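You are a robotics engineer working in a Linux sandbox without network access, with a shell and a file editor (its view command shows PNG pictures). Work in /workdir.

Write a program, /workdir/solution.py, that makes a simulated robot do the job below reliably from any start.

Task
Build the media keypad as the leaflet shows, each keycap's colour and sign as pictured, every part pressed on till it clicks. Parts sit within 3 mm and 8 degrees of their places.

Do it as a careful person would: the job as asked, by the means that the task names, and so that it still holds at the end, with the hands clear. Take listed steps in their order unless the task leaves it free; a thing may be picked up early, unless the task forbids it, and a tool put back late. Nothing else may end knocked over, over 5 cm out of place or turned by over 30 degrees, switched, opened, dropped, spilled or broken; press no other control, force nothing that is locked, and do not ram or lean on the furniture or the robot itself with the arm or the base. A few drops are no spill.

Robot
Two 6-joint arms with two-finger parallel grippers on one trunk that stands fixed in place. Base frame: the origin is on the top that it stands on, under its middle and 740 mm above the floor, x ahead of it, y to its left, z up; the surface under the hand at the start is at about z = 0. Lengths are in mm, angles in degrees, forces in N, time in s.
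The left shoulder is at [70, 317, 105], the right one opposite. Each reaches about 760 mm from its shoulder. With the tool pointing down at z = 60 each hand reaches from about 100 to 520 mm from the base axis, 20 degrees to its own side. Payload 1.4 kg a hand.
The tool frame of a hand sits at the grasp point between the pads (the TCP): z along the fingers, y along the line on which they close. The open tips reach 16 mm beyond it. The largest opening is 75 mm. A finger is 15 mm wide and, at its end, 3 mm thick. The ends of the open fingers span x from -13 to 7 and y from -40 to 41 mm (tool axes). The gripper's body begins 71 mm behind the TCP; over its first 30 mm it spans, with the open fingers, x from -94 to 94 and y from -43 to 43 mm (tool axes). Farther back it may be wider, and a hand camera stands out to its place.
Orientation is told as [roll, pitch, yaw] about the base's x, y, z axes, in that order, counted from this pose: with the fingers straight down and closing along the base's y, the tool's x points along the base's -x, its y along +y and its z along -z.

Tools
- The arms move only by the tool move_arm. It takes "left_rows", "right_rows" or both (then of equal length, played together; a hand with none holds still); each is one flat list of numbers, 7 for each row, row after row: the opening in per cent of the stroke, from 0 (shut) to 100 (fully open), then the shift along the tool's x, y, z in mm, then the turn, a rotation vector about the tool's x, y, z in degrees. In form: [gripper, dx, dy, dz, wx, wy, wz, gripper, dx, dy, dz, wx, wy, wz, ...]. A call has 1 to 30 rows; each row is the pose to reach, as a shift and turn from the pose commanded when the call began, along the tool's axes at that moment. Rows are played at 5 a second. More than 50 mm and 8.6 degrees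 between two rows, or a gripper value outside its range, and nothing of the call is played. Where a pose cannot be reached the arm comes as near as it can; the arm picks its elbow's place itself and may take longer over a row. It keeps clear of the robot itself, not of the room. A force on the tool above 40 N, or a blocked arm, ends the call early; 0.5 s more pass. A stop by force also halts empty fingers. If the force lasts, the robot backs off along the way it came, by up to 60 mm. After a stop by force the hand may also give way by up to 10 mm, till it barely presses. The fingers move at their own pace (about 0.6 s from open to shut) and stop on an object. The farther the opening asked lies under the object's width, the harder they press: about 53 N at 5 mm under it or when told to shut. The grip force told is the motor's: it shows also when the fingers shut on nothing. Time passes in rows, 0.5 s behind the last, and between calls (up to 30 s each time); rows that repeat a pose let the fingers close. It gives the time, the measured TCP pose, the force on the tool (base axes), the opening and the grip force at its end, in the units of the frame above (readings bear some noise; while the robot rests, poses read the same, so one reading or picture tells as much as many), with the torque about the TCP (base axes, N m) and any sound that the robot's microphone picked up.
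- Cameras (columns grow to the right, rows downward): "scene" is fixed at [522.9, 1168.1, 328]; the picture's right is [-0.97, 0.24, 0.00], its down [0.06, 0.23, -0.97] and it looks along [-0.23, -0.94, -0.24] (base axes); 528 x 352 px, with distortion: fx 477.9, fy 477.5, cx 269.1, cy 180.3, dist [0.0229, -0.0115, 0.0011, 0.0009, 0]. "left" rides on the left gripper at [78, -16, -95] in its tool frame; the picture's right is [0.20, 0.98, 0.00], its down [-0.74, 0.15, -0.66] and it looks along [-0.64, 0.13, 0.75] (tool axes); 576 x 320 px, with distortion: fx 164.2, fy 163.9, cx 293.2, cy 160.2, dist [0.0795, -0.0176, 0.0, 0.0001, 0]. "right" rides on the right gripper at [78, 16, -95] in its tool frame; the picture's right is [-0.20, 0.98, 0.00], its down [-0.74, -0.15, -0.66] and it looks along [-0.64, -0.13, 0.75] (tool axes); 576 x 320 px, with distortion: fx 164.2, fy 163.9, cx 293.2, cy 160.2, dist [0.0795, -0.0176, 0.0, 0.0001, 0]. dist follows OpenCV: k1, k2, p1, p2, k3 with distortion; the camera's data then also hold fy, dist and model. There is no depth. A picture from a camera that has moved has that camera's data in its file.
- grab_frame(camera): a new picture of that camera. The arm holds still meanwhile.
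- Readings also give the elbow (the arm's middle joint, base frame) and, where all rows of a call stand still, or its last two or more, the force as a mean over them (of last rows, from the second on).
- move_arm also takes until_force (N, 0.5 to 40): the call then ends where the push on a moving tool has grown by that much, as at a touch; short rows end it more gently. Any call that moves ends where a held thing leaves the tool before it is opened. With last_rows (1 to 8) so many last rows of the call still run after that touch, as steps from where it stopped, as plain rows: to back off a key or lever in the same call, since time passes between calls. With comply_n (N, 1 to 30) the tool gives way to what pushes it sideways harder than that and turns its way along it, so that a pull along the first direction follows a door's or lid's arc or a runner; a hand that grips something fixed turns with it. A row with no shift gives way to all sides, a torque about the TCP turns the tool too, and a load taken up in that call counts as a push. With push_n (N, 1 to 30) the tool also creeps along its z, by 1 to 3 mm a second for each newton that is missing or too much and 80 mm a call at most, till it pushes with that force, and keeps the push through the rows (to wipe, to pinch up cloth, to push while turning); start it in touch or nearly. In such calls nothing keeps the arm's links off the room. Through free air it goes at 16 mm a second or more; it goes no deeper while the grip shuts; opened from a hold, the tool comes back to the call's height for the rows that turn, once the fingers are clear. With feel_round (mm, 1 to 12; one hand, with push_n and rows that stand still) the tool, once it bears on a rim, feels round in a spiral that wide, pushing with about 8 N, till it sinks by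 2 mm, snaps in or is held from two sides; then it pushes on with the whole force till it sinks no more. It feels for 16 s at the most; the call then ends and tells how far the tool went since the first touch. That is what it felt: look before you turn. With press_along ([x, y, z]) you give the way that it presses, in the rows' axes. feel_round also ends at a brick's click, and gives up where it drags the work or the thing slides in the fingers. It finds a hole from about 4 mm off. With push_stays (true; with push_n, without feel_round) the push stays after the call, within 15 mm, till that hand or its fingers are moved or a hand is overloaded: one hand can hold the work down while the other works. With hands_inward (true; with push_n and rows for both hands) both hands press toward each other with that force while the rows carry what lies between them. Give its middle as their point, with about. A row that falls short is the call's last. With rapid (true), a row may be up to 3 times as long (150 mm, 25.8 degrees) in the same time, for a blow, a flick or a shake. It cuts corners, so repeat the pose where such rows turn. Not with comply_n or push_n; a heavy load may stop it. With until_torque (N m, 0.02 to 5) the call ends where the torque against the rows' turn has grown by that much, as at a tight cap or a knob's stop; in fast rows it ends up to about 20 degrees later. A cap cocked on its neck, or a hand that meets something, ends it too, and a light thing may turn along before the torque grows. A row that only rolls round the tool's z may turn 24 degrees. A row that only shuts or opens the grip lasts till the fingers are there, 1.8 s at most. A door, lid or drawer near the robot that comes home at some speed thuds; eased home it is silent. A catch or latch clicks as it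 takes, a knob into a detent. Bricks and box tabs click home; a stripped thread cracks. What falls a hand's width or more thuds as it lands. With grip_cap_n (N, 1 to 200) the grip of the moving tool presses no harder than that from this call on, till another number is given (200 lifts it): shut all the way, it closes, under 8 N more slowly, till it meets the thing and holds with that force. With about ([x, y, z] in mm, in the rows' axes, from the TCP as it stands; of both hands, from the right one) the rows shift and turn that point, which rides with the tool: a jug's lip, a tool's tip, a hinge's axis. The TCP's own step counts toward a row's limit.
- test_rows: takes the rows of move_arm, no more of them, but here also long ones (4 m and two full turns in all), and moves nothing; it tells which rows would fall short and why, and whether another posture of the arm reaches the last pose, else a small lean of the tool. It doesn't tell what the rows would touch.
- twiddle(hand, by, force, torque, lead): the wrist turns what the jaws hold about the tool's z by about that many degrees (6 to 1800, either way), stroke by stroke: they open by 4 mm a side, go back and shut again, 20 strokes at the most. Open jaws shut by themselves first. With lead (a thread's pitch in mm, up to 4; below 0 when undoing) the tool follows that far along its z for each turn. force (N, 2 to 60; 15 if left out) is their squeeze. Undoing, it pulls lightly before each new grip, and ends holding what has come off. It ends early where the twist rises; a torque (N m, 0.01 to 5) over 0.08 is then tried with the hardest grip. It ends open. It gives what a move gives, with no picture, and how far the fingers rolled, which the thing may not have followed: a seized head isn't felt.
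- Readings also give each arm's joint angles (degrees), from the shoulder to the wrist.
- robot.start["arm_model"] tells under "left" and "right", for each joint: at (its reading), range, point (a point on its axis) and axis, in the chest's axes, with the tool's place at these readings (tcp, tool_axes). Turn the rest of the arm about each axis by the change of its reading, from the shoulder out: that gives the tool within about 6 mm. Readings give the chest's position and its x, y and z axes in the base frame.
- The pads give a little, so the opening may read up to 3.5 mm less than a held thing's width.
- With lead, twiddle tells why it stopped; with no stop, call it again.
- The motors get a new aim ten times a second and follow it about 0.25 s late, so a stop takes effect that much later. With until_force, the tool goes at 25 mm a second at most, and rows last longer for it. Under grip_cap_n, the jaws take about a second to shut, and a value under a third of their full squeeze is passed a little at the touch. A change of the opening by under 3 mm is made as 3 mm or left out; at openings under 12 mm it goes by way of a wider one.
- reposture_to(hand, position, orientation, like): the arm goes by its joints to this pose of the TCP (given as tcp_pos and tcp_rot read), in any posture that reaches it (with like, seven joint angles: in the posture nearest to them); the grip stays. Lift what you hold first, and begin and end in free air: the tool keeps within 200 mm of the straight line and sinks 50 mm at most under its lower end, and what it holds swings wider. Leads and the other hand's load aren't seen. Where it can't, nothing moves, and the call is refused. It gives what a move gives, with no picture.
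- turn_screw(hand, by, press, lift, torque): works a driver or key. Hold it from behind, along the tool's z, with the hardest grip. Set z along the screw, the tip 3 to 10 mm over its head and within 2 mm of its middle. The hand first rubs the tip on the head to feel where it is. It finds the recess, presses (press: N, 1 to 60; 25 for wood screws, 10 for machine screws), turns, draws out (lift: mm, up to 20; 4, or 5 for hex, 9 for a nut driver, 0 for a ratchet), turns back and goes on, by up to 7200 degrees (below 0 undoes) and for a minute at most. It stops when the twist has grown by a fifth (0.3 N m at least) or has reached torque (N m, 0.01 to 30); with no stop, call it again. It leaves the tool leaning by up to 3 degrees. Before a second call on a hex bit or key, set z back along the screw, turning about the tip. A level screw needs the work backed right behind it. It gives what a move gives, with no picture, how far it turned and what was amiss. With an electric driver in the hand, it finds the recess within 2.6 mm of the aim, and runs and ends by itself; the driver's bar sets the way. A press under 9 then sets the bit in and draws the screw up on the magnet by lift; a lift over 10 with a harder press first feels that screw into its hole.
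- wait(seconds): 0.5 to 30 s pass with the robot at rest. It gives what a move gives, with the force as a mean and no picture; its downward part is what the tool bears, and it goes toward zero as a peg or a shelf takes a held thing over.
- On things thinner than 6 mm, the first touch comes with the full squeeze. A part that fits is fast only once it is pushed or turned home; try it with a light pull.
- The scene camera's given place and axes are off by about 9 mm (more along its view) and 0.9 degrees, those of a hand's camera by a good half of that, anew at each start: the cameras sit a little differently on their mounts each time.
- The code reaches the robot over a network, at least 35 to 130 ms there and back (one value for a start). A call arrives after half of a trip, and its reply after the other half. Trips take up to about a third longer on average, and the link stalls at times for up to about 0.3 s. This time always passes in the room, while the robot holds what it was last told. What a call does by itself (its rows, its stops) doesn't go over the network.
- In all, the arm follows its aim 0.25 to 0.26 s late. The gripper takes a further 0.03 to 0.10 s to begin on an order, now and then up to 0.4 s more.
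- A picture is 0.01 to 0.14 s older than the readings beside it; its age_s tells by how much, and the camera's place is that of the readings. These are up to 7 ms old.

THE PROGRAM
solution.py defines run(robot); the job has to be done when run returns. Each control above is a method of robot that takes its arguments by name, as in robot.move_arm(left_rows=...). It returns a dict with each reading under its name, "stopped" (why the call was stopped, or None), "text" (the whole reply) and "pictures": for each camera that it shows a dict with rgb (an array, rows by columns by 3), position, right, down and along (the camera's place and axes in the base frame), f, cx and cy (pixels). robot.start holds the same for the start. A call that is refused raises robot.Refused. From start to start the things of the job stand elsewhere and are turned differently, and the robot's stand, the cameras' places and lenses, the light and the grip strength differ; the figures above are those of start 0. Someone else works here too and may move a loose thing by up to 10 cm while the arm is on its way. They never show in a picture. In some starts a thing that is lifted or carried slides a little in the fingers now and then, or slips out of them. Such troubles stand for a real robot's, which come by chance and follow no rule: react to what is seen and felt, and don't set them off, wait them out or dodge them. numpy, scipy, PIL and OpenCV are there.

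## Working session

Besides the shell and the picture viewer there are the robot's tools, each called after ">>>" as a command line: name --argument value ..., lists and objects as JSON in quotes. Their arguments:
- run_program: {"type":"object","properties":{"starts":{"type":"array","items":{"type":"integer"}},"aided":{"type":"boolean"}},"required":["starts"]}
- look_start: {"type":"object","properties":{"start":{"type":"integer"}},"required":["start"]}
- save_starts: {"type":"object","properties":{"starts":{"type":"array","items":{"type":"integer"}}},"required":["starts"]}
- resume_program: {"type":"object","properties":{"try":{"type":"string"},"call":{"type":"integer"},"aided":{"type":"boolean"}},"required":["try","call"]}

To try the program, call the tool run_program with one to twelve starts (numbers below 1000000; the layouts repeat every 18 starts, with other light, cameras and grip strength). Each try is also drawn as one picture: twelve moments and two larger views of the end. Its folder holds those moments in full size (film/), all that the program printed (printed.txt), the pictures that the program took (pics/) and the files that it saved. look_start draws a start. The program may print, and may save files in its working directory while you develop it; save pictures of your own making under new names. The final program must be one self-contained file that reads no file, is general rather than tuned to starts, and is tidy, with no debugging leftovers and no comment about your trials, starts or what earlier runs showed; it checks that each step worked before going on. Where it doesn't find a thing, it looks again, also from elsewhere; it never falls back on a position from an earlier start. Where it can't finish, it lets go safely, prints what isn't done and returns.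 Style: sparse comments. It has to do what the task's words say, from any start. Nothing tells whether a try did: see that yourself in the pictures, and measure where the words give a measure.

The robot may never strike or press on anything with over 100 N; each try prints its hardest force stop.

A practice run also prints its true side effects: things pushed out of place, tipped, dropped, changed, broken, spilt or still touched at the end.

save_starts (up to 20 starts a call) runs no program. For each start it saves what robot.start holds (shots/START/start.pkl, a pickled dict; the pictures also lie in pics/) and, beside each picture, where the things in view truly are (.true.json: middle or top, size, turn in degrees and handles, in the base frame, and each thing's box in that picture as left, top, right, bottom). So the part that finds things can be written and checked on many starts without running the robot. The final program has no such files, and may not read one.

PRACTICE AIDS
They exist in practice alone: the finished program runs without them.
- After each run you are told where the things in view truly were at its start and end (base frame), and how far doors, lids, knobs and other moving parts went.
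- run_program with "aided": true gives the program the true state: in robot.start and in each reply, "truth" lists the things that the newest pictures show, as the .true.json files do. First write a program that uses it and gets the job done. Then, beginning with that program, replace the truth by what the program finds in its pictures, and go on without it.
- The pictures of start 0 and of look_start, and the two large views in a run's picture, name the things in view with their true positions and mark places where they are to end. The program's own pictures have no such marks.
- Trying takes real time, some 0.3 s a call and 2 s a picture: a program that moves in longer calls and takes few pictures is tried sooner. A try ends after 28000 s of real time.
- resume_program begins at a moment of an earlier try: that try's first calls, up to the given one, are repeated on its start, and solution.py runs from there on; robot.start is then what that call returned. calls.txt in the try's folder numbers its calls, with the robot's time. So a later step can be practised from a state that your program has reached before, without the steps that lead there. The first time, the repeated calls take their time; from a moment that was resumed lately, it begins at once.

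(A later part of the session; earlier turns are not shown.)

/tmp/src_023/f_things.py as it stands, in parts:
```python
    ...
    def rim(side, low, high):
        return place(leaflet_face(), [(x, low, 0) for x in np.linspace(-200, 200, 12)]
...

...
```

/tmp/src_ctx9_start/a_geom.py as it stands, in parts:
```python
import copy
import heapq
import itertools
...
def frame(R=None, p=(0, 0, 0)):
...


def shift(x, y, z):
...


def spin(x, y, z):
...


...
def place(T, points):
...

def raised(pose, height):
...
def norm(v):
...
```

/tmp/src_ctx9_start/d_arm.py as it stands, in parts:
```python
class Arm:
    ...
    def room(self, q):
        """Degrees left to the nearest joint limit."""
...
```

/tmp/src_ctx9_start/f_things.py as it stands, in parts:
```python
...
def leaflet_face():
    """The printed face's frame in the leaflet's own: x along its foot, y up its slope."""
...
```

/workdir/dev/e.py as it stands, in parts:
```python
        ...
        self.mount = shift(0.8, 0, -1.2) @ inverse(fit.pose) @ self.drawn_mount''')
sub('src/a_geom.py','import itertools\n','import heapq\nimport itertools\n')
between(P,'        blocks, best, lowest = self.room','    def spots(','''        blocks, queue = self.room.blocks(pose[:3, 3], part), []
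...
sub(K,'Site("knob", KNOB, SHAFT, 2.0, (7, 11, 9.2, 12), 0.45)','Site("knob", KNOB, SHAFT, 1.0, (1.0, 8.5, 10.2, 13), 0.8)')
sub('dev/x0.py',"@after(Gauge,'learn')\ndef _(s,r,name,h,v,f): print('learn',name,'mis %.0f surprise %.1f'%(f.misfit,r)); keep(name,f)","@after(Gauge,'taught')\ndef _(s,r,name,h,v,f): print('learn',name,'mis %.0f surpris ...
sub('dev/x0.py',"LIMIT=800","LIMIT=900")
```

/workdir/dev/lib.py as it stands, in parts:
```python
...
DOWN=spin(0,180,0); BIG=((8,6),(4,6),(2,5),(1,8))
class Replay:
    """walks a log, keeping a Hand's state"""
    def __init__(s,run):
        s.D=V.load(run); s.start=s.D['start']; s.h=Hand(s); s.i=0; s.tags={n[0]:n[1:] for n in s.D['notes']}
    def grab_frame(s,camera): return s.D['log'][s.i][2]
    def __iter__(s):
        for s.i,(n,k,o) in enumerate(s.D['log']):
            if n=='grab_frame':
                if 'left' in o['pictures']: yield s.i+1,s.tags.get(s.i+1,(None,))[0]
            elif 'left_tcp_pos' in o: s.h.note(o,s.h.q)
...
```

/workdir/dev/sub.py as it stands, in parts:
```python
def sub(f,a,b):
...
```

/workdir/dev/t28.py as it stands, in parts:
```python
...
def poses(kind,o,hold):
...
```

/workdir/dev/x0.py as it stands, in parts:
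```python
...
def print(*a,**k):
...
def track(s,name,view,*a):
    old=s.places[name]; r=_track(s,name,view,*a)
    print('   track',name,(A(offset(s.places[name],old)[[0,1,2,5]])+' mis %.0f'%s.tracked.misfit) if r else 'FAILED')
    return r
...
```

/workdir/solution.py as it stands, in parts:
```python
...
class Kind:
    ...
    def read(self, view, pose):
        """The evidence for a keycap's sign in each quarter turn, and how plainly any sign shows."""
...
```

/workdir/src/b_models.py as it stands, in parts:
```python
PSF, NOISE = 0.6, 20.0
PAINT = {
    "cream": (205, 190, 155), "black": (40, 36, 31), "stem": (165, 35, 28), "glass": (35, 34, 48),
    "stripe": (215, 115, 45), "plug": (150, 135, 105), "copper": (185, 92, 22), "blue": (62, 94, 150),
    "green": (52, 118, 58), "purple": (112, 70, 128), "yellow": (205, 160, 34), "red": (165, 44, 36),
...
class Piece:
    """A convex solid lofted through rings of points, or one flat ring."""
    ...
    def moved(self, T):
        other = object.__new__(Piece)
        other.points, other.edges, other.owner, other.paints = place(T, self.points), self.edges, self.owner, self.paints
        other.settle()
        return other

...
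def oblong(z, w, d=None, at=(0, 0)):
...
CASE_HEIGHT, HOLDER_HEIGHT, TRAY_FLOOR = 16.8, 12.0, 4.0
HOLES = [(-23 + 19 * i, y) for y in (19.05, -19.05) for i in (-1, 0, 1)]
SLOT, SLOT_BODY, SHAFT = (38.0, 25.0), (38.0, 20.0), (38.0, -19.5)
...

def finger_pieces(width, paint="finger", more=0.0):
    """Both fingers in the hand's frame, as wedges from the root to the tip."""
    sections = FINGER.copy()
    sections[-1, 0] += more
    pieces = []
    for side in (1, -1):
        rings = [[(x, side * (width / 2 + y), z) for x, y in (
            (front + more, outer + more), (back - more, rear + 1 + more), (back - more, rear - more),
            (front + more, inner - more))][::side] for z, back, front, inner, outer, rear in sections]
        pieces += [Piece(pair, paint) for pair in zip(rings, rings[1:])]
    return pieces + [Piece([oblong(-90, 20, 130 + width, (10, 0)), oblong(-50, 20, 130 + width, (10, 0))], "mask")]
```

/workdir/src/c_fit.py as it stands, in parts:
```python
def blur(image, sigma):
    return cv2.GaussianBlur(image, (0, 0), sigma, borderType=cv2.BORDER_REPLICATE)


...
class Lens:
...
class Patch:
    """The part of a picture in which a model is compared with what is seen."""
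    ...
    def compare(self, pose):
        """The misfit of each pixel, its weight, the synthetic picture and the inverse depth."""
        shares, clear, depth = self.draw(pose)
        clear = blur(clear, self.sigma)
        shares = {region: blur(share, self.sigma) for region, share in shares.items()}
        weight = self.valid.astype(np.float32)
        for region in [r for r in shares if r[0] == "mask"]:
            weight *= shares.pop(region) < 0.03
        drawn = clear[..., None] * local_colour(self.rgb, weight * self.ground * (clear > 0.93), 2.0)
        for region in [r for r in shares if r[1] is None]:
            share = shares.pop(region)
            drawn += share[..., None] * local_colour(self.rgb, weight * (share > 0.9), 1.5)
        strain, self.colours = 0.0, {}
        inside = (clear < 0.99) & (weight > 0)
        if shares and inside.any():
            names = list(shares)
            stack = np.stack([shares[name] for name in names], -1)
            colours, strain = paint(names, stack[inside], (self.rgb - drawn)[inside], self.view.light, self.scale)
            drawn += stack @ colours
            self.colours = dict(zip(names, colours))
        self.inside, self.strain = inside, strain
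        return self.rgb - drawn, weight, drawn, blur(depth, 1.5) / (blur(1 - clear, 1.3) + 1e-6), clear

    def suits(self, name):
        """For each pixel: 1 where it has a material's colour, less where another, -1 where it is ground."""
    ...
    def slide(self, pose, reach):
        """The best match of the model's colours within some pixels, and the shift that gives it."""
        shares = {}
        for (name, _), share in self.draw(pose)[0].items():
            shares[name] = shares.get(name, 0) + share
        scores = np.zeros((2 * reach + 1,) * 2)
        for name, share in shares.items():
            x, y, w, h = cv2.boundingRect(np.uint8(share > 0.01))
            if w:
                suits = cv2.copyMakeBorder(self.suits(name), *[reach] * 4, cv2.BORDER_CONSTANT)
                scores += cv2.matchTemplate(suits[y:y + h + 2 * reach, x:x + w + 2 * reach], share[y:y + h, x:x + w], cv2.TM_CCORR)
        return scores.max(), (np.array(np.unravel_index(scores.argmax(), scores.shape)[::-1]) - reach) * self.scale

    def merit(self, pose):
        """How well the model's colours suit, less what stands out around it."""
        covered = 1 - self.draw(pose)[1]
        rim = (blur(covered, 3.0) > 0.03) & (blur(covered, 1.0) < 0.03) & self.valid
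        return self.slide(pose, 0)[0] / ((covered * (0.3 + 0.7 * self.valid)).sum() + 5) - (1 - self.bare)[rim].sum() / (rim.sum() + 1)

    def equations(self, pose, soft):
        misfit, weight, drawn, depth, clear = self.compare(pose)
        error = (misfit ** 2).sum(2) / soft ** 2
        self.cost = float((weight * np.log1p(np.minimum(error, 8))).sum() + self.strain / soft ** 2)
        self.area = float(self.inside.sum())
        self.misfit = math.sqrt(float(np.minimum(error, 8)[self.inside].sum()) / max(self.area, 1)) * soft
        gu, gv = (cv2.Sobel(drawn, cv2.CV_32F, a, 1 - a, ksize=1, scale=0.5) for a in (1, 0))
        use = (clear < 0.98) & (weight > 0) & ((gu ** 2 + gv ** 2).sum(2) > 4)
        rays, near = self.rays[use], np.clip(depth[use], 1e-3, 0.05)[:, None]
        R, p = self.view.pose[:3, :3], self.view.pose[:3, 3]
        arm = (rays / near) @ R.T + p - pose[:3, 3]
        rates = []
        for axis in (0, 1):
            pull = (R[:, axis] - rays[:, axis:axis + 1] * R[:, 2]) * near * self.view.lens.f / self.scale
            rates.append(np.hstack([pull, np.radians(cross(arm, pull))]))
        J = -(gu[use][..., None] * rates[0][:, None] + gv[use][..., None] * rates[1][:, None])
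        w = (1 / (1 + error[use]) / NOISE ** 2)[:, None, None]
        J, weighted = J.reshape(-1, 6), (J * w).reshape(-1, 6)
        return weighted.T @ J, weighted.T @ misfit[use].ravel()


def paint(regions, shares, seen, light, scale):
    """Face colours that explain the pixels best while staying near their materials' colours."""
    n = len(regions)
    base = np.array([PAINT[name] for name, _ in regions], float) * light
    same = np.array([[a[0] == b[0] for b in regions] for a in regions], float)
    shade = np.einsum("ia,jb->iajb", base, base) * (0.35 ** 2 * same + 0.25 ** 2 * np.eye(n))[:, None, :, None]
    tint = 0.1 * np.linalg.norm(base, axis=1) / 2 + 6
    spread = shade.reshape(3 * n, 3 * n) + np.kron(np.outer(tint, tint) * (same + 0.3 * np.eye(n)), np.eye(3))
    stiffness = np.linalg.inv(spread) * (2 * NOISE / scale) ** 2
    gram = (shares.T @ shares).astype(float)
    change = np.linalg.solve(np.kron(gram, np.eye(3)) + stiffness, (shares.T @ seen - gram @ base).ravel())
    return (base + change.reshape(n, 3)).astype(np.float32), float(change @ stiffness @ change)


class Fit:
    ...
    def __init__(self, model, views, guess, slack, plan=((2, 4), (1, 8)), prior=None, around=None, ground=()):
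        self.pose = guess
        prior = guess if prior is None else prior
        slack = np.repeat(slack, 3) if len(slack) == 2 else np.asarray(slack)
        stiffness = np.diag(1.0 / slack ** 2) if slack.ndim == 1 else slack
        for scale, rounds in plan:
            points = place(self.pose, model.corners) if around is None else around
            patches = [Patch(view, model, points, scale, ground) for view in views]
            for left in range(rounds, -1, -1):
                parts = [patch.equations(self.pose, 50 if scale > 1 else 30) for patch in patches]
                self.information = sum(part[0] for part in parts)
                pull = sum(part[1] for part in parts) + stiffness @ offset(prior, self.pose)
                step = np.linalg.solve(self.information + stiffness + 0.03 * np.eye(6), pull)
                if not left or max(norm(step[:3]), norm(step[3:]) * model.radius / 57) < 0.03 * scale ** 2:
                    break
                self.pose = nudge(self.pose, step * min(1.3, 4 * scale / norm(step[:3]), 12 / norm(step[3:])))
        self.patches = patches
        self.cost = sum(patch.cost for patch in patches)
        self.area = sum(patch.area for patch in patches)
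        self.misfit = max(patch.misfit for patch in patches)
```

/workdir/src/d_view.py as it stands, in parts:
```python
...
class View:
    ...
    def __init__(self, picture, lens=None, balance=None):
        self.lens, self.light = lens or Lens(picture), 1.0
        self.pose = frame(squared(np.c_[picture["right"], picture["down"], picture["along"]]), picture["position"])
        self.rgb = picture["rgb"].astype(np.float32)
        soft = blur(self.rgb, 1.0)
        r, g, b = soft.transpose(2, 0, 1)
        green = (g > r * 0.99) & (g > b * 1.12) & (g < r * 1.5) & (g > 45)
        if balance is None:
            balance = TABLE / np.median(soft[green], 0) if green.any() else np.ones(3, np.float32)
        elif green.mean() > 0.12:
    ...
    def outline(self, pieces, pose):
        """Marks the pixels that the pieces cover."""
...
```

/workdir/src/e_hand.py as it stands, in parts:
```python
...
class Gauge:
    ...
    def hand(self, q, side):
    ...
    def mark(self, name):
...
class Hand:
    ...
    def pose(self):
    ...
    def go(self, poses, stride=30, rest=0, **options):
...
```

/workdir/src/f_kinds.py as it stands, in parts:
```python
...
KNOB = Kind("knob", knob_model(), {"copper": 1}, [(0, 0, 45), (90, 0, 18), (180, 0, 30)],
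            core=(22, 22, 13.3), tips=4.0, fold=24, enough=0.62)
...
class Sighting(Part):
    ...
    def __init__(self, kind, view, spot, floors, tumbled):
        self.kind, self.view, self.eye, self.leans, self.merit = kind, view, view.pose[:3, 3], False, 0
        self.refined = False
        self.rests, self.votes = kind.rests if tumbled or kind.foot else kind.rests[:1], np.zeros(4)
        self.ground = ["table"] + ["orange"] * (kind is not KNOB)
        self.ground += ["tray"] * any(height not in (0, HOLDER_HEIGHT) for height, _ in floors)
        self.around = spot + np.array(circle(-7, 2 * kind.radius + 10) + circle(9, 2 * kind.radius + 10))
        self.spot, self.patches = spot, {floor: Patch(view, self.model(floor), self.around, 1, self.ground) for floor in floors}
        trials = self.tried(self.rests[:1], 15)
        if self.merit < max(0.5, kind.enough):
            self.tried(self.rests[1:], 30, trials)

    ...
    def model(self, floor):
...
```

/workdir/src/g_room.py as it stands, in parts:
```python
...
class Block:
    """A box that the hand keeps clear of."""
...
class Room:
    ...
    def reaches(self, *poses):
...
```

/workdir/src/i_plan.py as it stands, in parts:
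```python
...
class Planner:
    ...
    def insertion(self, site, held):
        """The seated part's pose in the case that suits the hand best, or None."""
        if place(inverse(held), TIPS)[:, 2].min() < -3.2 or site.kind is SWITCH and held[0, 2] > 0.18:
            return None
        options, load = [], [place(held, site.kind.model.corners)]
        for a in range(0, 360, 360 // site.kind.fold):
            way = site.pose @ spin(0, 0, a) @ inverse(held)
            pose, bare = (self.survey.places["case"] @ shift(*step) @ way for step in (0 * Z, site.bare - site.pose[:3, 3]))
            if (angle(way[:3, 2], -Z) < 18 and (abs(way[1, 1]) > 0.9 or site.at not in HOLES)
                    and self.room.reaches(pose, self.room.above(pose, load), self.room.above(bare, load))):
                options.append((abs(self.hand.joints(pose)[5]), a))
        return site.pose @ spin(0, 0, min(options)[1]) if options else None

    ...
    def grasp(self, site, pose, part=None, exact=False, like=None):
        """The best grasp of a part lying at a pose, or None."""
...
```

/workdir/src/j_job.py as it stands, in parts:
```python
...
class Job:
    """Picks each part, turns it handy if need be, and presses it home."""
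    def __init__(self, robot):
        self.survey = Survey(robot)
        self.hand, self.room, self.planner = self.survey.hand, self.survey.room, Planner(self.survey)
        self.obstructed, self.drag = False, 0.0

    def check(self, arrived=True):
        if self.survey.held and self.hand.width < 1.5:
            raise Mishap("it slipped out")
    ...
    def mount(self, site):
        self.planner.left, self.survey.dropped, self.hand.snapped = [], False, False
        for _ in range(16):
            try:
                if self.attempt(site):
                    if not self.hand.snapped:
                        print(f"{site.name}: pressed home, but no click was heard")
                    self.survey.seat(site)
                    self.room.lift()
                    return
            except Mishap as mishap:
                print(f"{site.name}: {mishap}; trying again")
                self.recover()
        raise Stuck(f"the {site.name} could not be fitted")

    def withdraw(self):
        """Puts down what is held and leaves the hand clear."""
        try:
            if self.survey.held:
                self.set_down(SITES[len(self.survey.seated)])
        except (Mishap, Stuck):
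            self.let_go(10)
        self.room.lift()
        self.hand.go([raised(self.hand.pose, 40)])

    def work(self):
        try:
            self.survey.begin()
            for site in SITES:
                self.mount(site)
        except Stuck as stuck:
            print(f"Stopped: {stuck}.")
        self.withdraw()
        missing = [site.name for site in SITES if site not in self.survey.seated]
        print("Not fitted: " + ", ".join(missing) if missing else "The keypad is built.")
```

```bash
cd /workdir; cp -r src /workdir/dev/src_037; cd dev; python - <<'E'
from sub import *
sub('src/a_geom.py','import copy\n','''"""Builds the media keypad with the left arm.

The things are found by matching drawn models with the pictures. The case and the holder serve to gauge the arm.
Each part is then picked, laid down for a better grasp if need be, and pressed into its place till it clicks.
Lengths are in mm, angles in degrees; poses are 4 x 4 matrices in the base frame.
"""
import copy
''')
sub('src/b_models.py','''        other = object.__new__(Piece)
        other.points, other.edges, other.owner, other.paints = place(T, self.points), self.edges, self.owner, self.paints
''','''        other = copy.copy(self)
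        other.points = place(T, self.points)
''')
sub('src/b_models.py','def finger_pieces(width, paint="finger", more=0.0):','def finger_pieces(width, more=0.0):')
sub('src/b_models.py','Piece(pair, paint) for pair','Piece(pair, "finger") for pair')
sub('src/b_models.py','PSF, NOISE = 0.6, 20.0\n','')
sub('src/c_fit.py','def blur(image, sigma):','PSF, NOISE = 0.6, 20.0\n\n\ndef blur(image, sigma):')
sub('src/c_fit.py','        strain, self.colours = 0.0, {}\n        inside = (clear < 0.99) & (weight > 0)\n','        strain, inside = 0.0, (clear < 0.99) & (weight > 0)\n')
sub('src/c_fit.py','[inside], self.view.light, self.scale)','[inside], self.scale)')
sub('src/c_fit.py','            self.colours = dict(zip(names, colours))\n','')
sub('src/c_fit.py','''                scores += cv2.matchTemplate(suits[y:y + h + 2 * reach, x:x + w + 2 * reach], share[y:y + h, x:x + w], cv2.TM_CCORR)
''','''                window = suits[y:y + h + 2 * reach, x:x + w + 2 * reach]
                scores += cv2.matchTemplate(window, share[y:y + h, x:x + w], cv2.TM_CCORR)
''')
sub('src/c_fit.py','''        return self.slide(pose, 0)[0] / ((covered * (0.3 + 0.7 * self.valid)).sum() + 5) - (1 - self.bare)[rim].sum() / (rim.sum() + 1)
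''','''        area = (covered * (0.3 + 0.7 * self.valid)).sum() + 5
        return self.slide(pose, 0)[0] / area - (1 - self.bare)[rim].sum() / (rim.sum() + 1)
''')
sub('src/c_fit.py','        self.misfit = math.sqrt(float(np.minimum(error, 8)[self.inside].sum()) / max(self.area, 1)) * soft\n','')
sub('src/c_fit.py','        self.misfit = max(patch.misfit for patch in patches)\n','')
sub('src/c_fit.py','self.area = sum(patch.area for patch in patches)','self.area = max(sum(patch.area for patch in patches), 1)')
sub('src/c_fit.py','def paint(regions, shares, seen, light, scale):','def paint(regions, shares, seen, scale):')
sub('src/c_fit.py','in regions], float) * light','in regions], float)')
sub('src/d_view.py','self.lens, self.light = lens or Lens(picture), 1.0','self.lens = lens or Lens(picture)')
sub('dev/x0.py',"' mis %.0f'%s.tracked.misfit","' c %.2f'%(s.tracked.cost/s.tracked.area)")
E
cd ..; cat > dev/join.py <<'E'
import glob,sys
def joined(pattern): return '\n\n\n'.join(open(f).read().strip('\n') for f in sorted(glob.glob('/workdir/src/'+pattern)))+'\n'
if __name__=='__main__': open('/workdir/solution.py','w').write(joined('[a-z]_*.py'))
E
python - <<'E'
import glob
for f in sorted(glob.glob('/workdir/src/*.py')):
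    s=open(f).read().strip('\n')+'\n'
    open(f,'w').write(s+('\n\n' if not f.endswith('z_run.py') else ''))
E
awk 'length>120{print FILENAME":"FNR": "$0}' src/*.py; grep -n "misfit\|\.light\|colours" dev/lib.py dev/ins.py dev/x0.py; python -m pyflakes --version; python -m pycodestyle --version
```

```text
src/d_view.py:124:         for (image, mask, weight, _), (i, j, _) in zip(taps, np.round(place(spin(0, 0, yaw), spots) / cell).astype(int) + pad):
src/e_hand.py:18:         self.state = np.r_[0, -1, 0, 0, 0, 0, 0, 0.06, 0.08, 0.7, 0, 0, 0.14, 0, 0, 0, 0.08, 0.08, -2.2, 1.5, 0, -0.2, 0, 0]
src/f_kinds.py:36:         """How well each of some signs fits the part's top, from 0 to 1, and the top's contrast; None if it is hidden."""
src/f_kinds.py:54:                 cv2.fillConvexPoly(canvas, np.int32(mark.points[:, :2] * 10 + 120), -1 if mark.paints[0] == "ink" else 1)
src/f_kinds.py:83:                [(0, 0, 0), (25, 0, 43), (90, 0, 20), (-90, 0, 20), (-59, 0, 0), (180, 0, 25), (0, 90, 12), (0, -90, 12)],
src/f_kinds.py:98:         self.bare = (at[0], at[1] - math.copysign(9, at[1]), kind.foot) if kind.foot else (54, -36, 0) if kind is KNOB else (38, 12, 0)
src/f_kinds.py:138:         self.spot, self.patches = spot, {floor: Patch(view, self.model(floor), self.around, 1, self.ground) for floor in floors}
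src/g_room.py:106:         distance = np.hypot(rays[..., 0], rays[..., 1]) * (HOLDER_HEIGHT - view.pose[2, 3]) / np.minimum(rays[..., 2], -0.05)
src/h_survey.py:64:             self.room.tall[name] = Block(foot @ leaflet_face(), (-200 - margin, 0, -120), (200 + margin, 297, 0), margin)
src/h_survey.py:173:         self.calibrate("case", 4, ((60, 70, 0, 35), (60, -70, 10, 35), (45, 0, -10, 30), (80, 35, 20, 20), (50, -35, 0, 30)))
src/h_survey.py:193:         holes = [Piece([oblong(0, 16, at=at)], "hole") for at in HOLES[count:]] + [Piece([oblong(0, 14, 6, SLOT)], "hole")]
src/h_survey.py:195:         view.discount_metal(view.outline([Piece([oblong(0, 230, 130), oblong(9, 230, 130)], "mask")], self.places["tray"]), 0)
src/i_plan.py:67:             pose, bare = (self.survey.places["case"] @ shift(*step) @ way for step in (0 * Z, site.bare - site.pose[:3, 3]))
src/i_plan.py:107:                 options.append((extra + max(22 - cover, 0) / 5 + 8 / cover + 2 * edgy, spare, opening, lift, None if edgy else room + lift))
src/i_plan.py:144:                 options.append((abs(reach - 310) / 8 + norm(spot - self.hand.pose[:3, 3]) / 40 + 20 * tried - free, spot))
src/j_job.py:101:         self.go(raised(grasp.pose, next((h for h in heights if self.room.reaches(raised(grasp.pose, h))), clear)), rest=1)
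dev/lib.py:16:        s.valid=np.ones(s.lens.shape,np.float32); s.ground=s.valid.copy(); s.light=1.0
python3.13: No module named pyflakes
python3.13: No module named pycodestyle
```

```bash
cd /workdir/dev; python - <<'E'
from sub import *
sub('src/d_view.py','''        for (image, mask, weight, _), (i, j, _) in zip(taps, np.round(place(spin(0, 0, yaw), spots) / cell).astype(int) + pad):
''','''        cells = np.round(place(spin(0, 0, yaw), spots) / cell).astype(int) + pad
        for (image, mask, weight, _), (i, j, _) in zip(taps, cells):
''')
sub('src/e_hand.py','''        self.state = np.r_[0, -1, 0, 0, 0, 0, 0, 0.06, 0.08, 0.7, 0, 0, 0.14, 0, 0, 0, 0.08, 0.08, -2.2, 1.5, 0, -0.2, 0, 0]
        self.spread = np.diag(np.r_[0, [2.0] * 5, 0, 0.08, 0.1, 0.3, 0.2, 0, 0.04, 0, 0, 0.03, 0.05, 0.04,
                                    [1.2] * 3, [0.3] * 3] ** 2)
''','''        zeros = [0, -1, 0, 0, 0, 0], [0, 2, 2, 2, 2, 2]
        sag = [0, 0.06, 0.08, 0.7, 0, 0], [0, 0.08, 0.1, 0.3, 0.2, 0]
        backlash = [0.14, 0, 0, 0, 0.08, 0.08], [0.04, 0, 0, 0.03, 0.05, 0.04]
        flange = [-2.2, 1.5, 0, -0.2, 0, 0], [1.2, 1.2, 1.2, 0.3, 0.3, 0.3]
        self.state, doubt = np.hstack([zeros, sag, backlash, flange])
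        self.spread = np.diag(doubt ** 2)
''')
sub('src/f_kinds.py','"""How well each of some signs fits the part\'s top, from 0 to 1, and the top\'s contrast; None if it is hidden."""','"""How well each sign fits the part\'s top, from 0 to 1, and the top\'s contrast; None if it is hidden."""')
sub('src/f_kinds.py','''                cv2.fillConvexPoly(canvas, np.int32(mark.points[:, :2] * 10 + 120), -1 if mark.paints[0] == "ink" else 1)
''','''                shade = -1 if mark.paints[0] == "ink" else 1
                cv2.fillConvexPoly(canvas, np.int32(mark.points[:, :2] * 10 + 120), shade)
''')
sub('src/f_kinds.py','''(-59, 0, 0), (180, 0, 25), (0, 90, 12), (0, -90, 12)],
''','''(-59, 0, 0), (180, 0, 25),
                (0, 90, 12), (0, -90, 12)],
''')
sub('src/f_kinds.py','''        self.bare = (at[0], at[1] - math.copysign(9, at[1]), kind.foot) if kind.foot else (54, -36, 0) if kind is KNOB else (38, 12, 0)
''','''        beside = (at[0], at[1] - math.copysign(9, at[1]), kind.foot)
        self.bare = beside if kind.foot else (54, -36, 0) if kind is KNOB else (38, 12, 0)
''')
sub('src/f_kinds.py','''        self.spot, self.patches = spot, {floor: Patch(view, self.model(floor), self.around, 1, self.ground) for floor in floors}
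''','''        self.patches = {floor: Patch(view, self.model(floor), self.around, 1, self.ground) for floor in floors}
''')
sub('src/f_kinds.py','        self.refined = False\n        self.rests','        self.spot, self.refined = spot, False\n        self.rests')
sub('src/g_room.py','''        distance = np.hypot(rays[..., 0], rays[..., 1]) * (HOLDER_HEIGHT - view.pose[2, 3]) / np.minimum(rays[..., 2], -0.05)
        nearer = distance < norm((spot - view.pose[:3, 3])[:2]) + 3
''','''        run = np.hypot(rays[..., 0], rays[..., 1]) / np.maximum(-rays[..., 2], 0.05)
        nearer = run * (view.pose[2, 3] - HOLDER_HEIGHT) < norm((spot - view.pose[:3, 3])[:2]) + 3
'''.replace('run =','slope =').replace('run *','slope *'))
sub('src/h_survey.py','''            self.room.tall[name] = Block(foot @ leaflet_face(), (-200 - margin, 0, -120), (200 + margin, 297, 0), margin)
''','''            half = 200 + margin
            self.room.tall[name] = Block(foot @ leaflet_face(), (-half, 0, -120), (half, 297, 0), margin)
''')
sub('src/h_survey.py','''(45, 0, -10, 30), (80, 35, 20, 20), (50, -35, 0, 30)))
''','''(45, 0, -10, 30), (80, 35, 20, 20),
                                   (50, -35, 0, 30)))
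''')
sub('src/h_survey.py','''        holes = [Piece([oblong(0, 16, at=at)], "hole") for at in HOLES[count:]] + [Piece([oblong(0, 14, 6, SLOT)], "hole")]
''','''        holes = [Piece([oblong(0, 16, at=at)], "hole") for at in HOLES[count:]]
        holes.append(Piece([oblong(0, 14, 6, SLOT)], "hole"))
        tray = [Piece([oblong(0, 230, 130), oblong(9, 230, 130)], "mask")]
''')
sub('src/h_survey.py','view.outline([Piece([oblong(0, 230, 130), oblong(9, 230, 130)], "mask")], self.places["tray"])','view.outline(tray, self.places["tray"])')
sub('src/i_plan.py','''            pose, bare = (self.survey.places["case"] @ shift(*step) @ way for step in (0 * Z, site.bare - site.pose[:3, 3]))
''','''            pose, bare = case @ way, case @ shift(*site.bare - site.pose[:3, 3]) @ way
''')
sub('src/i_plan.py','''        options, load = [], [place(held, site.kind.model.corners)]
''','''        options, load, case = [], [place(held, site.kind.model.corners)], self.survey.places["case"]
''')
sub('src/i_plan.py','''                options.append((extra + max(22 - cover, 0) / 5 + 8 / cover + 2 * edgy, spare, opening, lift, None if edgy else room + lift))
''','''                cost = extra + max(22 - cover, 0) / 5 + 8 / cover + 2 * edgy
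                options.append((cost, spare, opening, lift, None if edgy else room + lift))
''')
sub('src/i_plan.py','''                options.append((abs(reach - 310) / 8 + norm(spot - self.hand.pose[:3, 3]) / 40 + 20 * tried - free, spot))
''','''                way = norm(spot - self.hand.pose[:3, 3])
                options.append((abs(reach - 310) / 8 + way / 40 + 20 * tried - free, spot))
''')
sub('src/j_job.py','''        self.go(raised(grasp.pose, next((h for h in heights if self.room.reaches(raised(grasp.pose, h))), clear)), rest=1)
''','''        poses = [raised(grasp.pose, height) for height in heights]
        self.go(next(filter(self.room.reaches, poses), poses[-1]), rest=1)
''')
sub('src/j_job.py','''        self.obstructed, self.drag = False, 0.0

''','''        self.obstructed, self.drag = False, 0.0
        self.faults = Mishap, robot.Refused, ArithmeticError, ValueError, cv2.error

''')
sub('src/j_job.py','except Mishap as mishap:','except self.faults as mishap:')
sub('src/j_job.py','except (Mishap, Stuck):','except (Stuck, *self.faults):')
sub('src/j_job.py','except Stuck as stuck:','except (Stuck, *self.faults) as stuck:')
E
cat >> x0.py <<'E'
_rec=Job.recover
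def rec(s):
    import sys,traceback
    if not isinstance(sys.exc_info()[1],Mishap): print('FAULT',traceback.format_exc()[-900:])
    _rec(s)
Job.recover=rec
E
cd ..; awk 'length>120{print FILENAME":"FNR": "$0}' src/*.py; dev/mk.sh f1; cd dev; python t84.py | head -3; cat ins.py
```

```text
import sys,glob,re
for d in sorted(glob.glob('/workdir/runs/%s_*'%sys.argv[1])):
    s=d[-3:]+':'
    for l in open(d+'/out.txt'):
        m=re.match(r'\[(\d+)\] (.*)',l)
        if not m: continue
        c,t=m.group(1),m.group(2).strip()
        if t.startswith('=='): s+=' |'+(t.split()[2] if 'switch' in t else t[3:5])
        elif t.startswith('touch off'): s+=' t'+(t.split()[-1][:-1] if 'True' in t else 'FAIL')
        elif t.startswith('offer'): s+=' '+('*' if 'snap' in t else t.split()[1])
        elif t.startswith('press'): s+='*' if 'snap' in t else ' p'+t.split()[1]
        elif t.startswith('put down'): s+=' v'
        elif 'trying again' in t: s+=' !%s@%s'%(t.split(': ')[1].split(';')[0].split()[-1],c)
        elif t.startswith('SIGN'): s+=' SIGN'
        elif t.startswith('!!') and 'None' not in t.split()[1]: s+=' STOP@'+c
        elif t.startswith(('Stopped','Not fit','The key','LIMIT','Trace')): s+=' '+t[:40]
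    print(s[:int(sys.argv[2]) if len(sys.argv)>2 else 420])Traceback (most recent call last):
  File "/workdir/dev/t84.py", line 6, in <module>
    J,v=state(run,c,D); S=J.survey; S.room.parts=[]
        ~~~~~^^^^^^^^^
  File "/workdir/dev/lib.py", line 117, in state
    R=Replay.__new__(Replay); R.D=D or V.load(run); R.start=R.D['start']; J=Job(R); S=J.survey
                                                                            ~~~^^^
  File "<string>", line 12, in __init__
AttributeError: 'Replay' object has no attribute 'Refused'
```

```bash
cd /workdir/dev; grep -n "class Replay" -A4 lib.py; sed -i 's/^class Replay:$/class Replay:\n    Refused=KeyError/' lib.py; sed -i "s/'LIMIT','Trace'/'LIMIT','Trace','FAULT'/" ins.py; python t84.py | head -3
```

```text
62:class Replay:
63-    """walks a log, keeping a Hand's state"""
64-    def __init__(s,run):
65-        s.D=V.load(run); s.start=s.D['start']; s.h=Hand(s); s.i=0; s.tags={n[0]:n[1:] for n in s.D['notes']}
66-    def grab_frame(s,camera): return s.D['log'][s.i][2]
036_start212 319 [([711.0, 427.0, 8.0], 0.6, 0.62, 79)]
036_start212 322 [([719.0, 430.0, 8.0], 0.5, 0.45, 79)]
036_start212 326 [([710.0, 428.0, 8.0], 0.41, 0.45, 79)]
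```

>>> run_program --starts '[251,253,255,256,257,259,260,261,262,263,264,266]'

```text
start 251: the program ran to its end; ended at 1819 s after 445 calls; force stops 0; side effects: kp switch4 on the floor; picture: runs/038_start251/film.png
truly, at the start (base frame, mm): keypad case middle [367.0, 319.0, 14.0], turned -87.0 degrees; key switch middle [621.0, 452.0, 8.0], turned -111.0 degrees; key switch middle [673.0, 498.0, 8.0], turned 43.0 degrees; key switch middle [617.0, 497.0, 8.0], turned -39.0 degrees; key switch middle [544.0, 611.0, 8.0], turned 108.0 degrees; key switch middle [467.0, 531.0, 8.0], turned 169.0 degrees; key switch middle [533.0, 422.0, 9.0], turned 132.0 degrees; blue keycap middle [175.0, 209.0, 9.0], turned -133.0 degrees; green keycap middle [243.0, 211.0, 9.0], turned -133.0 degrees; purple keycap middle [143.0, 174.0, 9.0], turned -133.0 degrees; yellow keycap middle [178.0, 141.0, 9.0], turned -133.0 degrees; red keycap middle [208.0, 244.0, 9.0], turned -133.0 degrees; white keycap middle [211.0, 176.0, 9.0], turned -133.0 degrees; display module middle [449.0, 421.0, 9.0], turned -125.0 degrees; copper knob middle [126.0, 121.0, 12.0], turned -133.0 degrees; keycap tray middle [177.0, 175.0, 5.0], turned -133.0 degrees
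truly, at the end (base frame, mm): keypad case middle [367.0, 319.0, 14.0], turned -87.0 degrees; key switch middle [386.0, 324.0, 19.0], turned 4.0 degrees; key switch middle [347.0, 341.0, 19.0], turned 92.0 degrees; key switch middle [346.0, 360.0, 19.0], turned -177.0 degrees; key switch middle [385.0, 343.0, 19.0], turned -177.0 degrees; key switch middle [384.0, 362.0, 19.0], turned 93.0 degrees; blue keycap middle [175.0, 209.0, 9.0], turned -133.0 degrees; green keycap middle [243.0, 211.0, 9.0], turned -133.0 degrees; purple keycap middle [143.0, 174.0, 9.0], turned -133.0 degrees; yellow keycap middle [178.0, 141.0, 9.0], turned -133.0 degrees; red keycap middle [208.0, 244.0, 9.0], turned -133.0 degrees; white keycap middle [211.0, 176.0, 9.0], turned -133.0 degrees; display module middle [449.0, 421.0, 9.0], turned -125.0 degrees; copper knob middle [126.0, 121.0, 12.0], turned -133.0 degrees; keypad leaflet middle [547.0, 119.0, 133.0], turned -130.0 degrees; switch holder middle [530.0, 502.0, 6.0], turned -135.0 degrees

start 253: the simulator could not run this start; take another

start 255: the simulator could not run this start; take another

start 256: the program ran to its end; ended at 2143 s after 705 calls; force stops 0; side effects: none; picture: runs/038_start256/film.png
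truly, at the start (base frame, mm): keypad case middle [433.0, 318.0, 14.0], turned -57.0 degrees; key switch middle [658.0, 478.0, 8.0], turned -139.0 degrees; key switch middle [640.0, 510.0, 8.0], turned -58.0 degrees; key switch middle [609.0, 444.0, 8.0], turned -111.0 degrees; key switch middle [564.0, 588.0, 14.0], turned -134.0 degrees; key switch middle [482.0, 390.0, 8.0], turned 12.0 degrees; key switch middle [548.0, 425.0, 8.0], turned -75.0 degrees; blue keycap middle [211.0, 234.0, 9.0], turned -129.0 degrees; green keycap middle [278.0, 241.0, 9.0], turned -129.0 degrees; purple keycap middle [181.0, 197.0, 9.0], turned -129.0 degrees; yellow keycap middle [218.0, 166.0, 9.0], turned -129.0 degrees; red keycap middle [241.0, 271.0, 9.0], turned -129.0 degrees; white keycap middle [248.0, 203.0, 9.0], turned -129.0 degrees; display module middle [429.0, 501.0, 10.0], turned -72.0 degrees; copper knob middle [167.0, 143.0, 12.0], turned -129.0 degrees; keycap tray middle [214.0, 200.0, 5.0], turned -129.0 degrees
truly, at the end (base frame, mm): keypad case middle [433.0, 319.0, 14.0], turned -57.0 degrees; key switch middle [404.0, 328.0, 19.0], turned 123.0 degrees; key switch middle [394.0, 344.0, 19.0], turned -146.0 degrees; key switch middle [447.0, 333.0, 19.0], turned -147.0 degrees; key switch middle [415.0, 312.0, 19.0], turned 123.0 degrees; key switch middle [426.0, 365.0, 19.0], turned -147.0 degrees; key switch middle [436.0, 349.0, 19.0], turned -146.0 degrees; blue keycap middle [426.0, 365.0, 28.0], turned -56.0 degrees; green keycap middle [436.0, 349.0, 28.0], turned -57.0 degrees; purple keycap middle [447.0, 333.0, 28.0], turned -57.0 degrees; yellow keycap middle [394.0, 344.0, 28.0], turned -57.0 degrees; red keycap middle [404.0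, 328.0, 28.0], turned -57.0 degrees; white keycap middle [415.0, 312.0, 28.0], turned -56.0 degrees; display module middle [470.0, 298.0, 19.0], turned -57.0 degrees; copper knob middle [437.0, 277.0, 25.0], turned -109.0 degrees; keypad leaflet middle [552.0, 135.0, 133.0], turned -137.0 degrees

start 257: the program ran to its end; ended at 2298 s after 771 calls; force stops 0; side effects: none; picture: runs/038_start257/film.png
truly, at the start (base frame, mm): keypad case middle [298.0, 308.0, 14.0], turned 125.0 degrees; key switch middle [593.0, 388.0, 8.0], turned -156.0 degrees; key switch middle [541.0, 404.0, 8.0], turned 54.0 degrees; key switch middle [607.0, 448.0, 8.0], turned -172.0 degrees; key switch middle [547.0, 574.0, 14.0], turned -123.0 degrees; key switch middle [432.0, 497.0, 8.0], turned 142.0 degrees; key switch middle [480.0, 537.0, 8.0], turned -132.0 degrees; blue keycap middle [160.0, 191.0, 9.0], turned -130.0 degrees; green keycap middle [228.0, 197.0, 9.0], turned -130.0 degrees; purple keycap middle [129.0, 155.0, 9.0], turned -130.0 degrees; yellow keycap middle [165.0, 124.0, 9.0], turned -130.0 degrees; red keycap middle [191.0, 228.0, 9.0], turned -130.0 degrees; white keycap middle [197.0, 160.0, 9.0], turned -130.0 degrees; display module middle [430.0, 373.0, 6.0], turned 166.0 degrees; copper knob middle [115.0, 101.0, 12.0], turned -130.0 degrees; keypad leaflet middle [490.0, 58.0, 133.0], turned -124.0 degrees
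truly, at the end (base frame, mm): keypad case middle [296.0, 309.0, 14.0], turned 127.0 degrees; key switch middle [283.0, 295.0, 19.0], turned 127.0 degrees; key switch middle [336.0, 287.0, 19.0], turned -53.0 degrees; key switch middle [325.0, 302.0, 19.0], turned 127.0 degrees; key switch middle [313.0, 317.0, 19.0], turned 36.0 degrees; blue keycap middle [306.0, 264.0, 28.0], turned 125.0 degrees; green keycap middle [294.0, 279.0, 28.0], turned 125.0 degrees; purple keycap middle [283.0, 295.0, 28.0], turned 126.0 degrees; yellow keycap middle [336.0, 287.0, 28.0], turned 126.0 degrees; red keycap middle [325.0, 302.0, 28.0], turned 126.0 degrees; white keycap middle [313.0, 317.0, 28.0], turned 125.0 degrees; display module middle [257.0, 327.0, 19.0], turned 125.0 degrees; copper knob middle [289.0, 352.0, 25.0], turned -118.0 degrees; keycap tray middle [163.0, 157.0, 5.0], turned -130.0 degrees; switch holder middle [531.0, 497.0, 6.0], turned -124.0 degrees; keypad leaflet middle [490.0, 58.0, 133.0], turned -124.0 degrees

start 259: the simulator could not run this start; take another

start 260: the program ran to its end; ended at 1902 s after 630 calls; force stops 0; side effects: none; picture: runs/038_start260/film.png
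truly, at the start (base frame, mm): keypad case middle [388.0, 270.0, 14.0], turned 147.0 degrees; key switch middle [595.0, 526.0, 8.0], turned -141.0 degrees; key switch middle [613.0, 434.0, 8.0], turned 72.0 degrees; key switch middle [522.0, 399.0, 8.0], turned -20.0 degrees; key switch middle [549.0, 568.0, 9.0], turned -45.0 degrees; key switch middle [496.0, 502.0, 14.0], turned -135.0 degrees; key switch middle [470.0, 537.0, 8.0], turned -70.0 degrees; blue keycap middle [168.0, 172.0, 9.0], turned -138.0 degrees; green keycap middle [236.0, 168.0, 9.0], turned -138.0 degrees; purple keycap middle [132.0, 140.0, 9.0], turned -138.0 degrees; yellow keycap middle [164.0, 104.0, 9.0], turned -138.0 degrees; red keycap middle [204.0, 204.0, 9.0], turned -138.0 degrees; white keycap middle [200.0, 136.0, 9.0], turned -138.0 degrees; display module middle [487.0, 359.0, 6.0], turned 72.0 degrees; copper knob middle [111.0, 89.0, 12.0], turned -138.0 degrees; keypad leaflet middle [484.0, 58.0, 133.0], turned -140.0 degrees
truly, at the end (base frame, mm): keypad case middle [388.0, 270.0, 14.0], turned 148.0 degrees; key switch middle [418.0, 274.0, 19.0], turned 148.0 degrees; key switch middle [434.0, 264.0, 19.0], turned 58.0 degrees; key switch middle [381.0, 252.0, 19.0], turned -32.0 degrees; key switch middle [402.0, 284.0, 19.0], turned -122.0 degrees; blue keycap middle [414.0, 232.0, 28.0], turned 147.0 degrees; green keycap middle [397.0, 242.0, 28.0], turned 146.0 degrees; purple keycap middle [381.0, 252.0, 28.0], turned 147.0 degrees; yellow keycap middle [434.0, 264.0, 28.0], turned 147.0 degrees; red keycap middle [418.0, 274.0, 28.0], turned 148.0 degrees; white keycap middle [402.0, 284.0, 28.0], turned 148.0 degrees; display module middle [346.0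, 274.0, 20.0], turned 147.0 degrees; copper knob middle [367.0, 308.0, 25.0], turned -140.0 degrees; switch holder middle [495.0, 466.0, 6.0], turned -135.0 degrees; keypad leaflet middle [484.0, 58.0, 133.0], turned -140.0 degrees; keycap tray middle [166.0, 138.0, 5.0], turned -138.0 degrees

start 261: the program ran to its end; ended at 1920 s after 634 calls; force stops 0; side effects: none; picture: runs/038_start261/film.png
truly, at the start (base frame, mm): keypad case middle [353.0, 360.0, 14.0], turned 129.0 degrees; key switch middle [586.0, 518.0, 8.0], turned -116.0 degrees; key switch middle [604.0, 433.0, 8.0], turned -32.0 degrees; key switch middle [625.0, 500.0, 8.0], turned -107.0 degrees; key switch middle [469.0, 406.0, 8.0], turned -109.0 degrees; key switch middle [496.0, 382.0, 8.0], turned 135.0 degrees; key switch middle [421.0, 451.0, 8.0], turned 86.0 degrees; blue keycap middle [206.0, 215.0, 9.0], turned -129.0 degrees; green keycap middle [274.0, 222.0, 9.0], turned -129.0 degrees; purple keycap middle [176.0, 178.0, 9.0], turned -129.0 degrees; yellow keycap middle [213.0, 148.0, 9.0], turned -129.0 degrees; red keycap middle [237.0, 252.0, 9.0], turned -129.0 degrees; white keycap middle [244.0, 185.0, 9.0], turned -129.0 degrees; display module middle [500.0, 497.0, 14.0], turned -121.0 degrees; copper knob middle [163.0, 124.0, 12.0], turned -129.0 degrees; keycap tray middle [210.0, 181.0, 5.0], turned -129.0 degrees
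truly, at the end (base frame, mm): keypad case middle [300.0, 367.0, 14.0], turned 129.0 degrees; key switch middle [330.0, 361.0, 19.0], turned -141.0 degrees; key switch middle [342.0, 346.0, 19.0], turned -51.0 degrees; key switch middle [318.0, 376.0, 19.0], turned 129.0 degrees; key switch middle [288.0, 352.0, 19.0], turned 128.0 degrees; blue keycap middle [312.0, 322.0, 28.0], turned 129.0 degrees; green keycap middle [300.0, 337.0, 28.0], turned 128.0 degrees; purple keycap middle [288.0, 352.0, 28.0], turned 129.0 degrees; yellow keycap middle [342.0, 346.0, 28.0], turned 128.0 degrees; red keycap middle [330.0, 361.0, 28.0], turned 130.0 degrees; white keycap middle [318.0, 376.0, 28.0], turned 127.0 degrees; display module middle [261.0, 384.0, 20.0], turned 127.0 degrees; copper knob middle [292.0, 409.0, 25.0], turned -124.0 degrees; keycap tray middle [210.0, 181.0, 5.0], turned -129.0 degrees; switch holder middle [534.0, 561.0, 6.0], turned -121.0 degrees; keypad leaflet middle [524.0, 124.0, 133.0], turned -128.0 degrees

start 262: the program ran to its end; ended at 2068 s after 662 calls; force stops 0; side effects: none; picture: runs/038_start262/film.png
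truly, at the start (base frame, mm): keypad case middle [310.0, 305.0, 14.0], turned 58.0 degrees; key switch middle [523.0, 409.0, 9.0], turned 115.0 degrees; key switch middle [576.0, 416.0, 8.0], turned -81.0 degrees; key switch middle [496.0, 434.0, 14.0], turned -135.0 degrees; key switch middle [530.0, 536.0, 14.0], turned -135.0 degrees; key switch middle [383.0, 450.0, 8.0], turned -150.0 degrees; key switch middle [430.0, 362.0, 8.0], turned -105.0 degrees; blue keycap middle [177.0, 176.0, 9.0], turned -130.0 degrees; green keycap middle [245.0, 181.0, 9.0], turned -130.0 degrees; purple keycap middle [146.0, 139.0, 9.0], turned -130.0 degrees; yellow keycap middle [182.0, 108.0, 9.0], turned -130.0 degrees; red keycap middle [208.0, 213.0, 9.0], turned -130.0 degrees; white keycap middle [214.0, 145.0, 9.0], turned -130.0 degrees; display module middle [579.0, 544.0, 9.0], turned 72.0 degrees; copper knob middle [132.0, 86.0, 12.0], turned -130.0 degrees; keypad leaflet middle [462.0, 0.0, 133.0], turned -137.0 degrees
truly, at the end (base frame, mm): keypad case middle [309.0, 304.0, 14.0], turned 59.0 degrees; key switch middle [304.0, 258.0, 19.0], turned -121.0 degrees; key switch middle [314.0, 274.0, 19.0], turned -31.0 degrees; key switch middle [323.0, 290.0, 19.0], turned -121.0 degrees; blue keycap middle [271.0, 277.0, 28.0], turned 58.0 degrees; green keycap middle [281.0, 294.0, 28.0], turned 58.0 degrees; purple keycap middle [291.0, 310.0, 28.0], turned 58.0 degrees; yellow keycap middle [304.0, 258.0, 28.0], turned 58.0 degrees; red keycap middle [314.0, 274.0, 28.0], turned 59.0 degrees; white keycap middle [323.0, 290.0, 28.0], turned 59.0 degrees; display module middle [312.0, 347.0, 19.0], turned 58.0 degrees; copper knob middle [346.0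, 326.0, 25.0], turned -44.0 degrees; switch holder middle [502.0, 467.0, 6.0], turned -136.0 degrees; keycap tray middle [180.0, 142.0, 5.0], turned -130.0 degrees; keypad leaflet middle [462.0, 0.0, 133.0], turned -137.0 degrees; yellow polishing cloth middle [766.0, 380.0, 18.0], its own corners [[804.0, 313.0, 1.0], [874.0, 362.0, 7.0], [690.0, 423.0, 1.0], [671.0, 297.0, 1.0]], 29% lying open

start 263: the program ran to its end; ended at 2089 s after 724 calls; force stops 0; side effects: none; picture: runs/038_start263/film.png
truly, at the start (base frame, mm): keypad case middle [386.0, 308.0, 14.0], turned -94.0 degrees; key switch middle [639.0, 525.0, 8.0], turned 156.0 degrees; key switch middle [620.0, 458.0, 8.0], turned -77.0 degrees; key switch middle [577.0, 414.0, 8.0], turned 1.0 degrees; key switch middle [517.0, 585.0, 8.0], turned 158.0 degrees; key switch middle [447.0, 515.0, 8.0], turned 81.0 degrees; key switch middle [467.0, 403.0, 8.0], turned -44.0 degrees; blue keycap middle [184.0, 231.0, 9.0], turned -131.0 degrees; green keycap middle [252.0, 235.0, 9.0], turned -131.0 degrees; purple keycap middle [153.0, 194.0, 9.0], turned -131.0 degrees; yellow keycap middle [189.0, 163.0, 9.0], turned -131.0 degrees; red keycap middle [216.0, 267.0, 9.0], turned -131.0 degrees; white keycap middle [220.0, 199.0, 9.0], turned -131.0 degrees; display module middle [402.0, 456.0, 6.0], turned -60.0 degrees; copper knob middle [138.0, 141.0, 12.0], turned -131.0 degrees; switch holder middle [530.0, 502.0, 6.0], turned -135.0 degrees
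truly, at the end (base frame, mm): keypad case middle [389.0, 308.0, 14.0], turned -95.0 degrees; key switch middle [371.0, 314.0, 19.0], turned 174.0 degrees; key switch middle [373.0, 333.0, 19.0], turned -6.0 degrees; key switch middle [409.0, 311.0, 19.0], turned 85.0 degrees; key switch middle [374.0, 352.0, 19.0], turned -6.0 degrees; key switch middle [410.0, 330.0, 19.0], turned 175.0 degrees; key switch middle [412.0, 348.0, 19.0], turned -5.0 degrees; blue keycap middle [412.0, 348.0, 28.0], turned -95.0 degrees; green keycap middle [410.0, 330.0, 28.0], turned -94.0 degrees; purple keycap middle [409.0, 311.0, 28.0], turned -96.0 degrees; yellow keycap middle [374.0, 352.0, 28.0], turned -95.0 degrees; red keycap middle [373.0, 333.0, 28.0], turned -96.0 degrees; white keycap middle [371.0, 314.0, 28.0], turned -95.0 degrees; display module middle [406.0, 269.0, 19.0], turned -96.0 degrees; copper knob middle [366.0, 272.0, 25.0], turned -130.0 degrees; keycap tray middle [186.0, 197.0, 5.0], turned -131.0 degrees

start 264: the simulator could not run this start; take another

start 266: the program ran to its end; ended at 1916 s after 685 calls; force stops 0; side effects: none; picture: runs/038_start266/film.png
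truly, at the start (base frame, mm): keypad case middle [341.0, 358.0, 14.0], turned -37.0 degrees; key switch middle [644.0, 429.0, 8.0], turned 112.0 degrees; key switch middle [605.0, 461.0, 8.0], turned 2.0 degrees; key switch middle [532.0, 470.0, 14.0], turned -135.0 degrees; key switch middle [461.0, 518.0, 8.0], turned 39.0 degrees; key switch middle [498.0, 561.0, 8.0], turned -95.0 degrees; key switch middle [511.0, 388.0, 8.0], turned 44.0 degrees; blue keycap middle [172.0, 225.0, 9.0], turned -132.0 degrees; green keycap middle [240.0, 228.0, 9.0], turned -132.0 degrees; purple keycap middle [140.0, 189.0, 9.0], turned -132.0 degrees; yellow keycap middle [176.0, 157.0, 9.0], turned -132.0 degrees; red keycap middle [205.0, 260.0, 9.0], turned -132.0 degrees; white keycap middle [208.0, 192.0, 9.0], turned -132.0 degrees; display module middle [568.0, 634.0, 6.0], turned 131.0 degrees; copper knob middle [124.0, 136.0, 12.0], turned -132.0 degrees; keycap tray middle [174.0, 191.0, 5.0], turned -132.0 degrees
truly, at the end (base frame, mm): keypad case middle [342.0, 358.0, 14.0], turned -38.0 degrees; key switch middle [327.0, 346.0, 19.0], turned 52.0 degrees; key switch middle [312.0, 358.0, 19.0], turned -38.0 degrees; key switch middle [350.0, 376.0, 19.0], turned 52.0 degrees; key switch middle [320.0, 399.0, 19.0], turned -38.0 degrees; key switch middle [297.0, 369.0, 19.0], turned 142.0 degrees; key switch middle [335.0, 388.0, 19.0], turned 52.0 degrees; blue keycap middle [320.0, 399.0, 28.0], turned -39.0 degrees; green keycap middle [335.0, 388.0, 28.0], turned -38.0 degrees; purple keycap middle [350.0, 376.0, 30.0], turned -38.0 degrees; yellow keycap middle [297.0, 369.0, 28.0], turned -39.0 degrees; red keycap middle [312.0, 358.0, 28.0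], turned -38.0 degrees; white keycap middle [327.0, 346.0, 28.0], turned -36.0 degrees; display module middle [384.0, 351.0, 19.0], turned -37.0 degrees; copper knob middle [359.0, 319.0, 25.0], turned -142.0 degrees; keycap tray middle [174.0, 191.0, 5.0], turned -132.0 degrees
```

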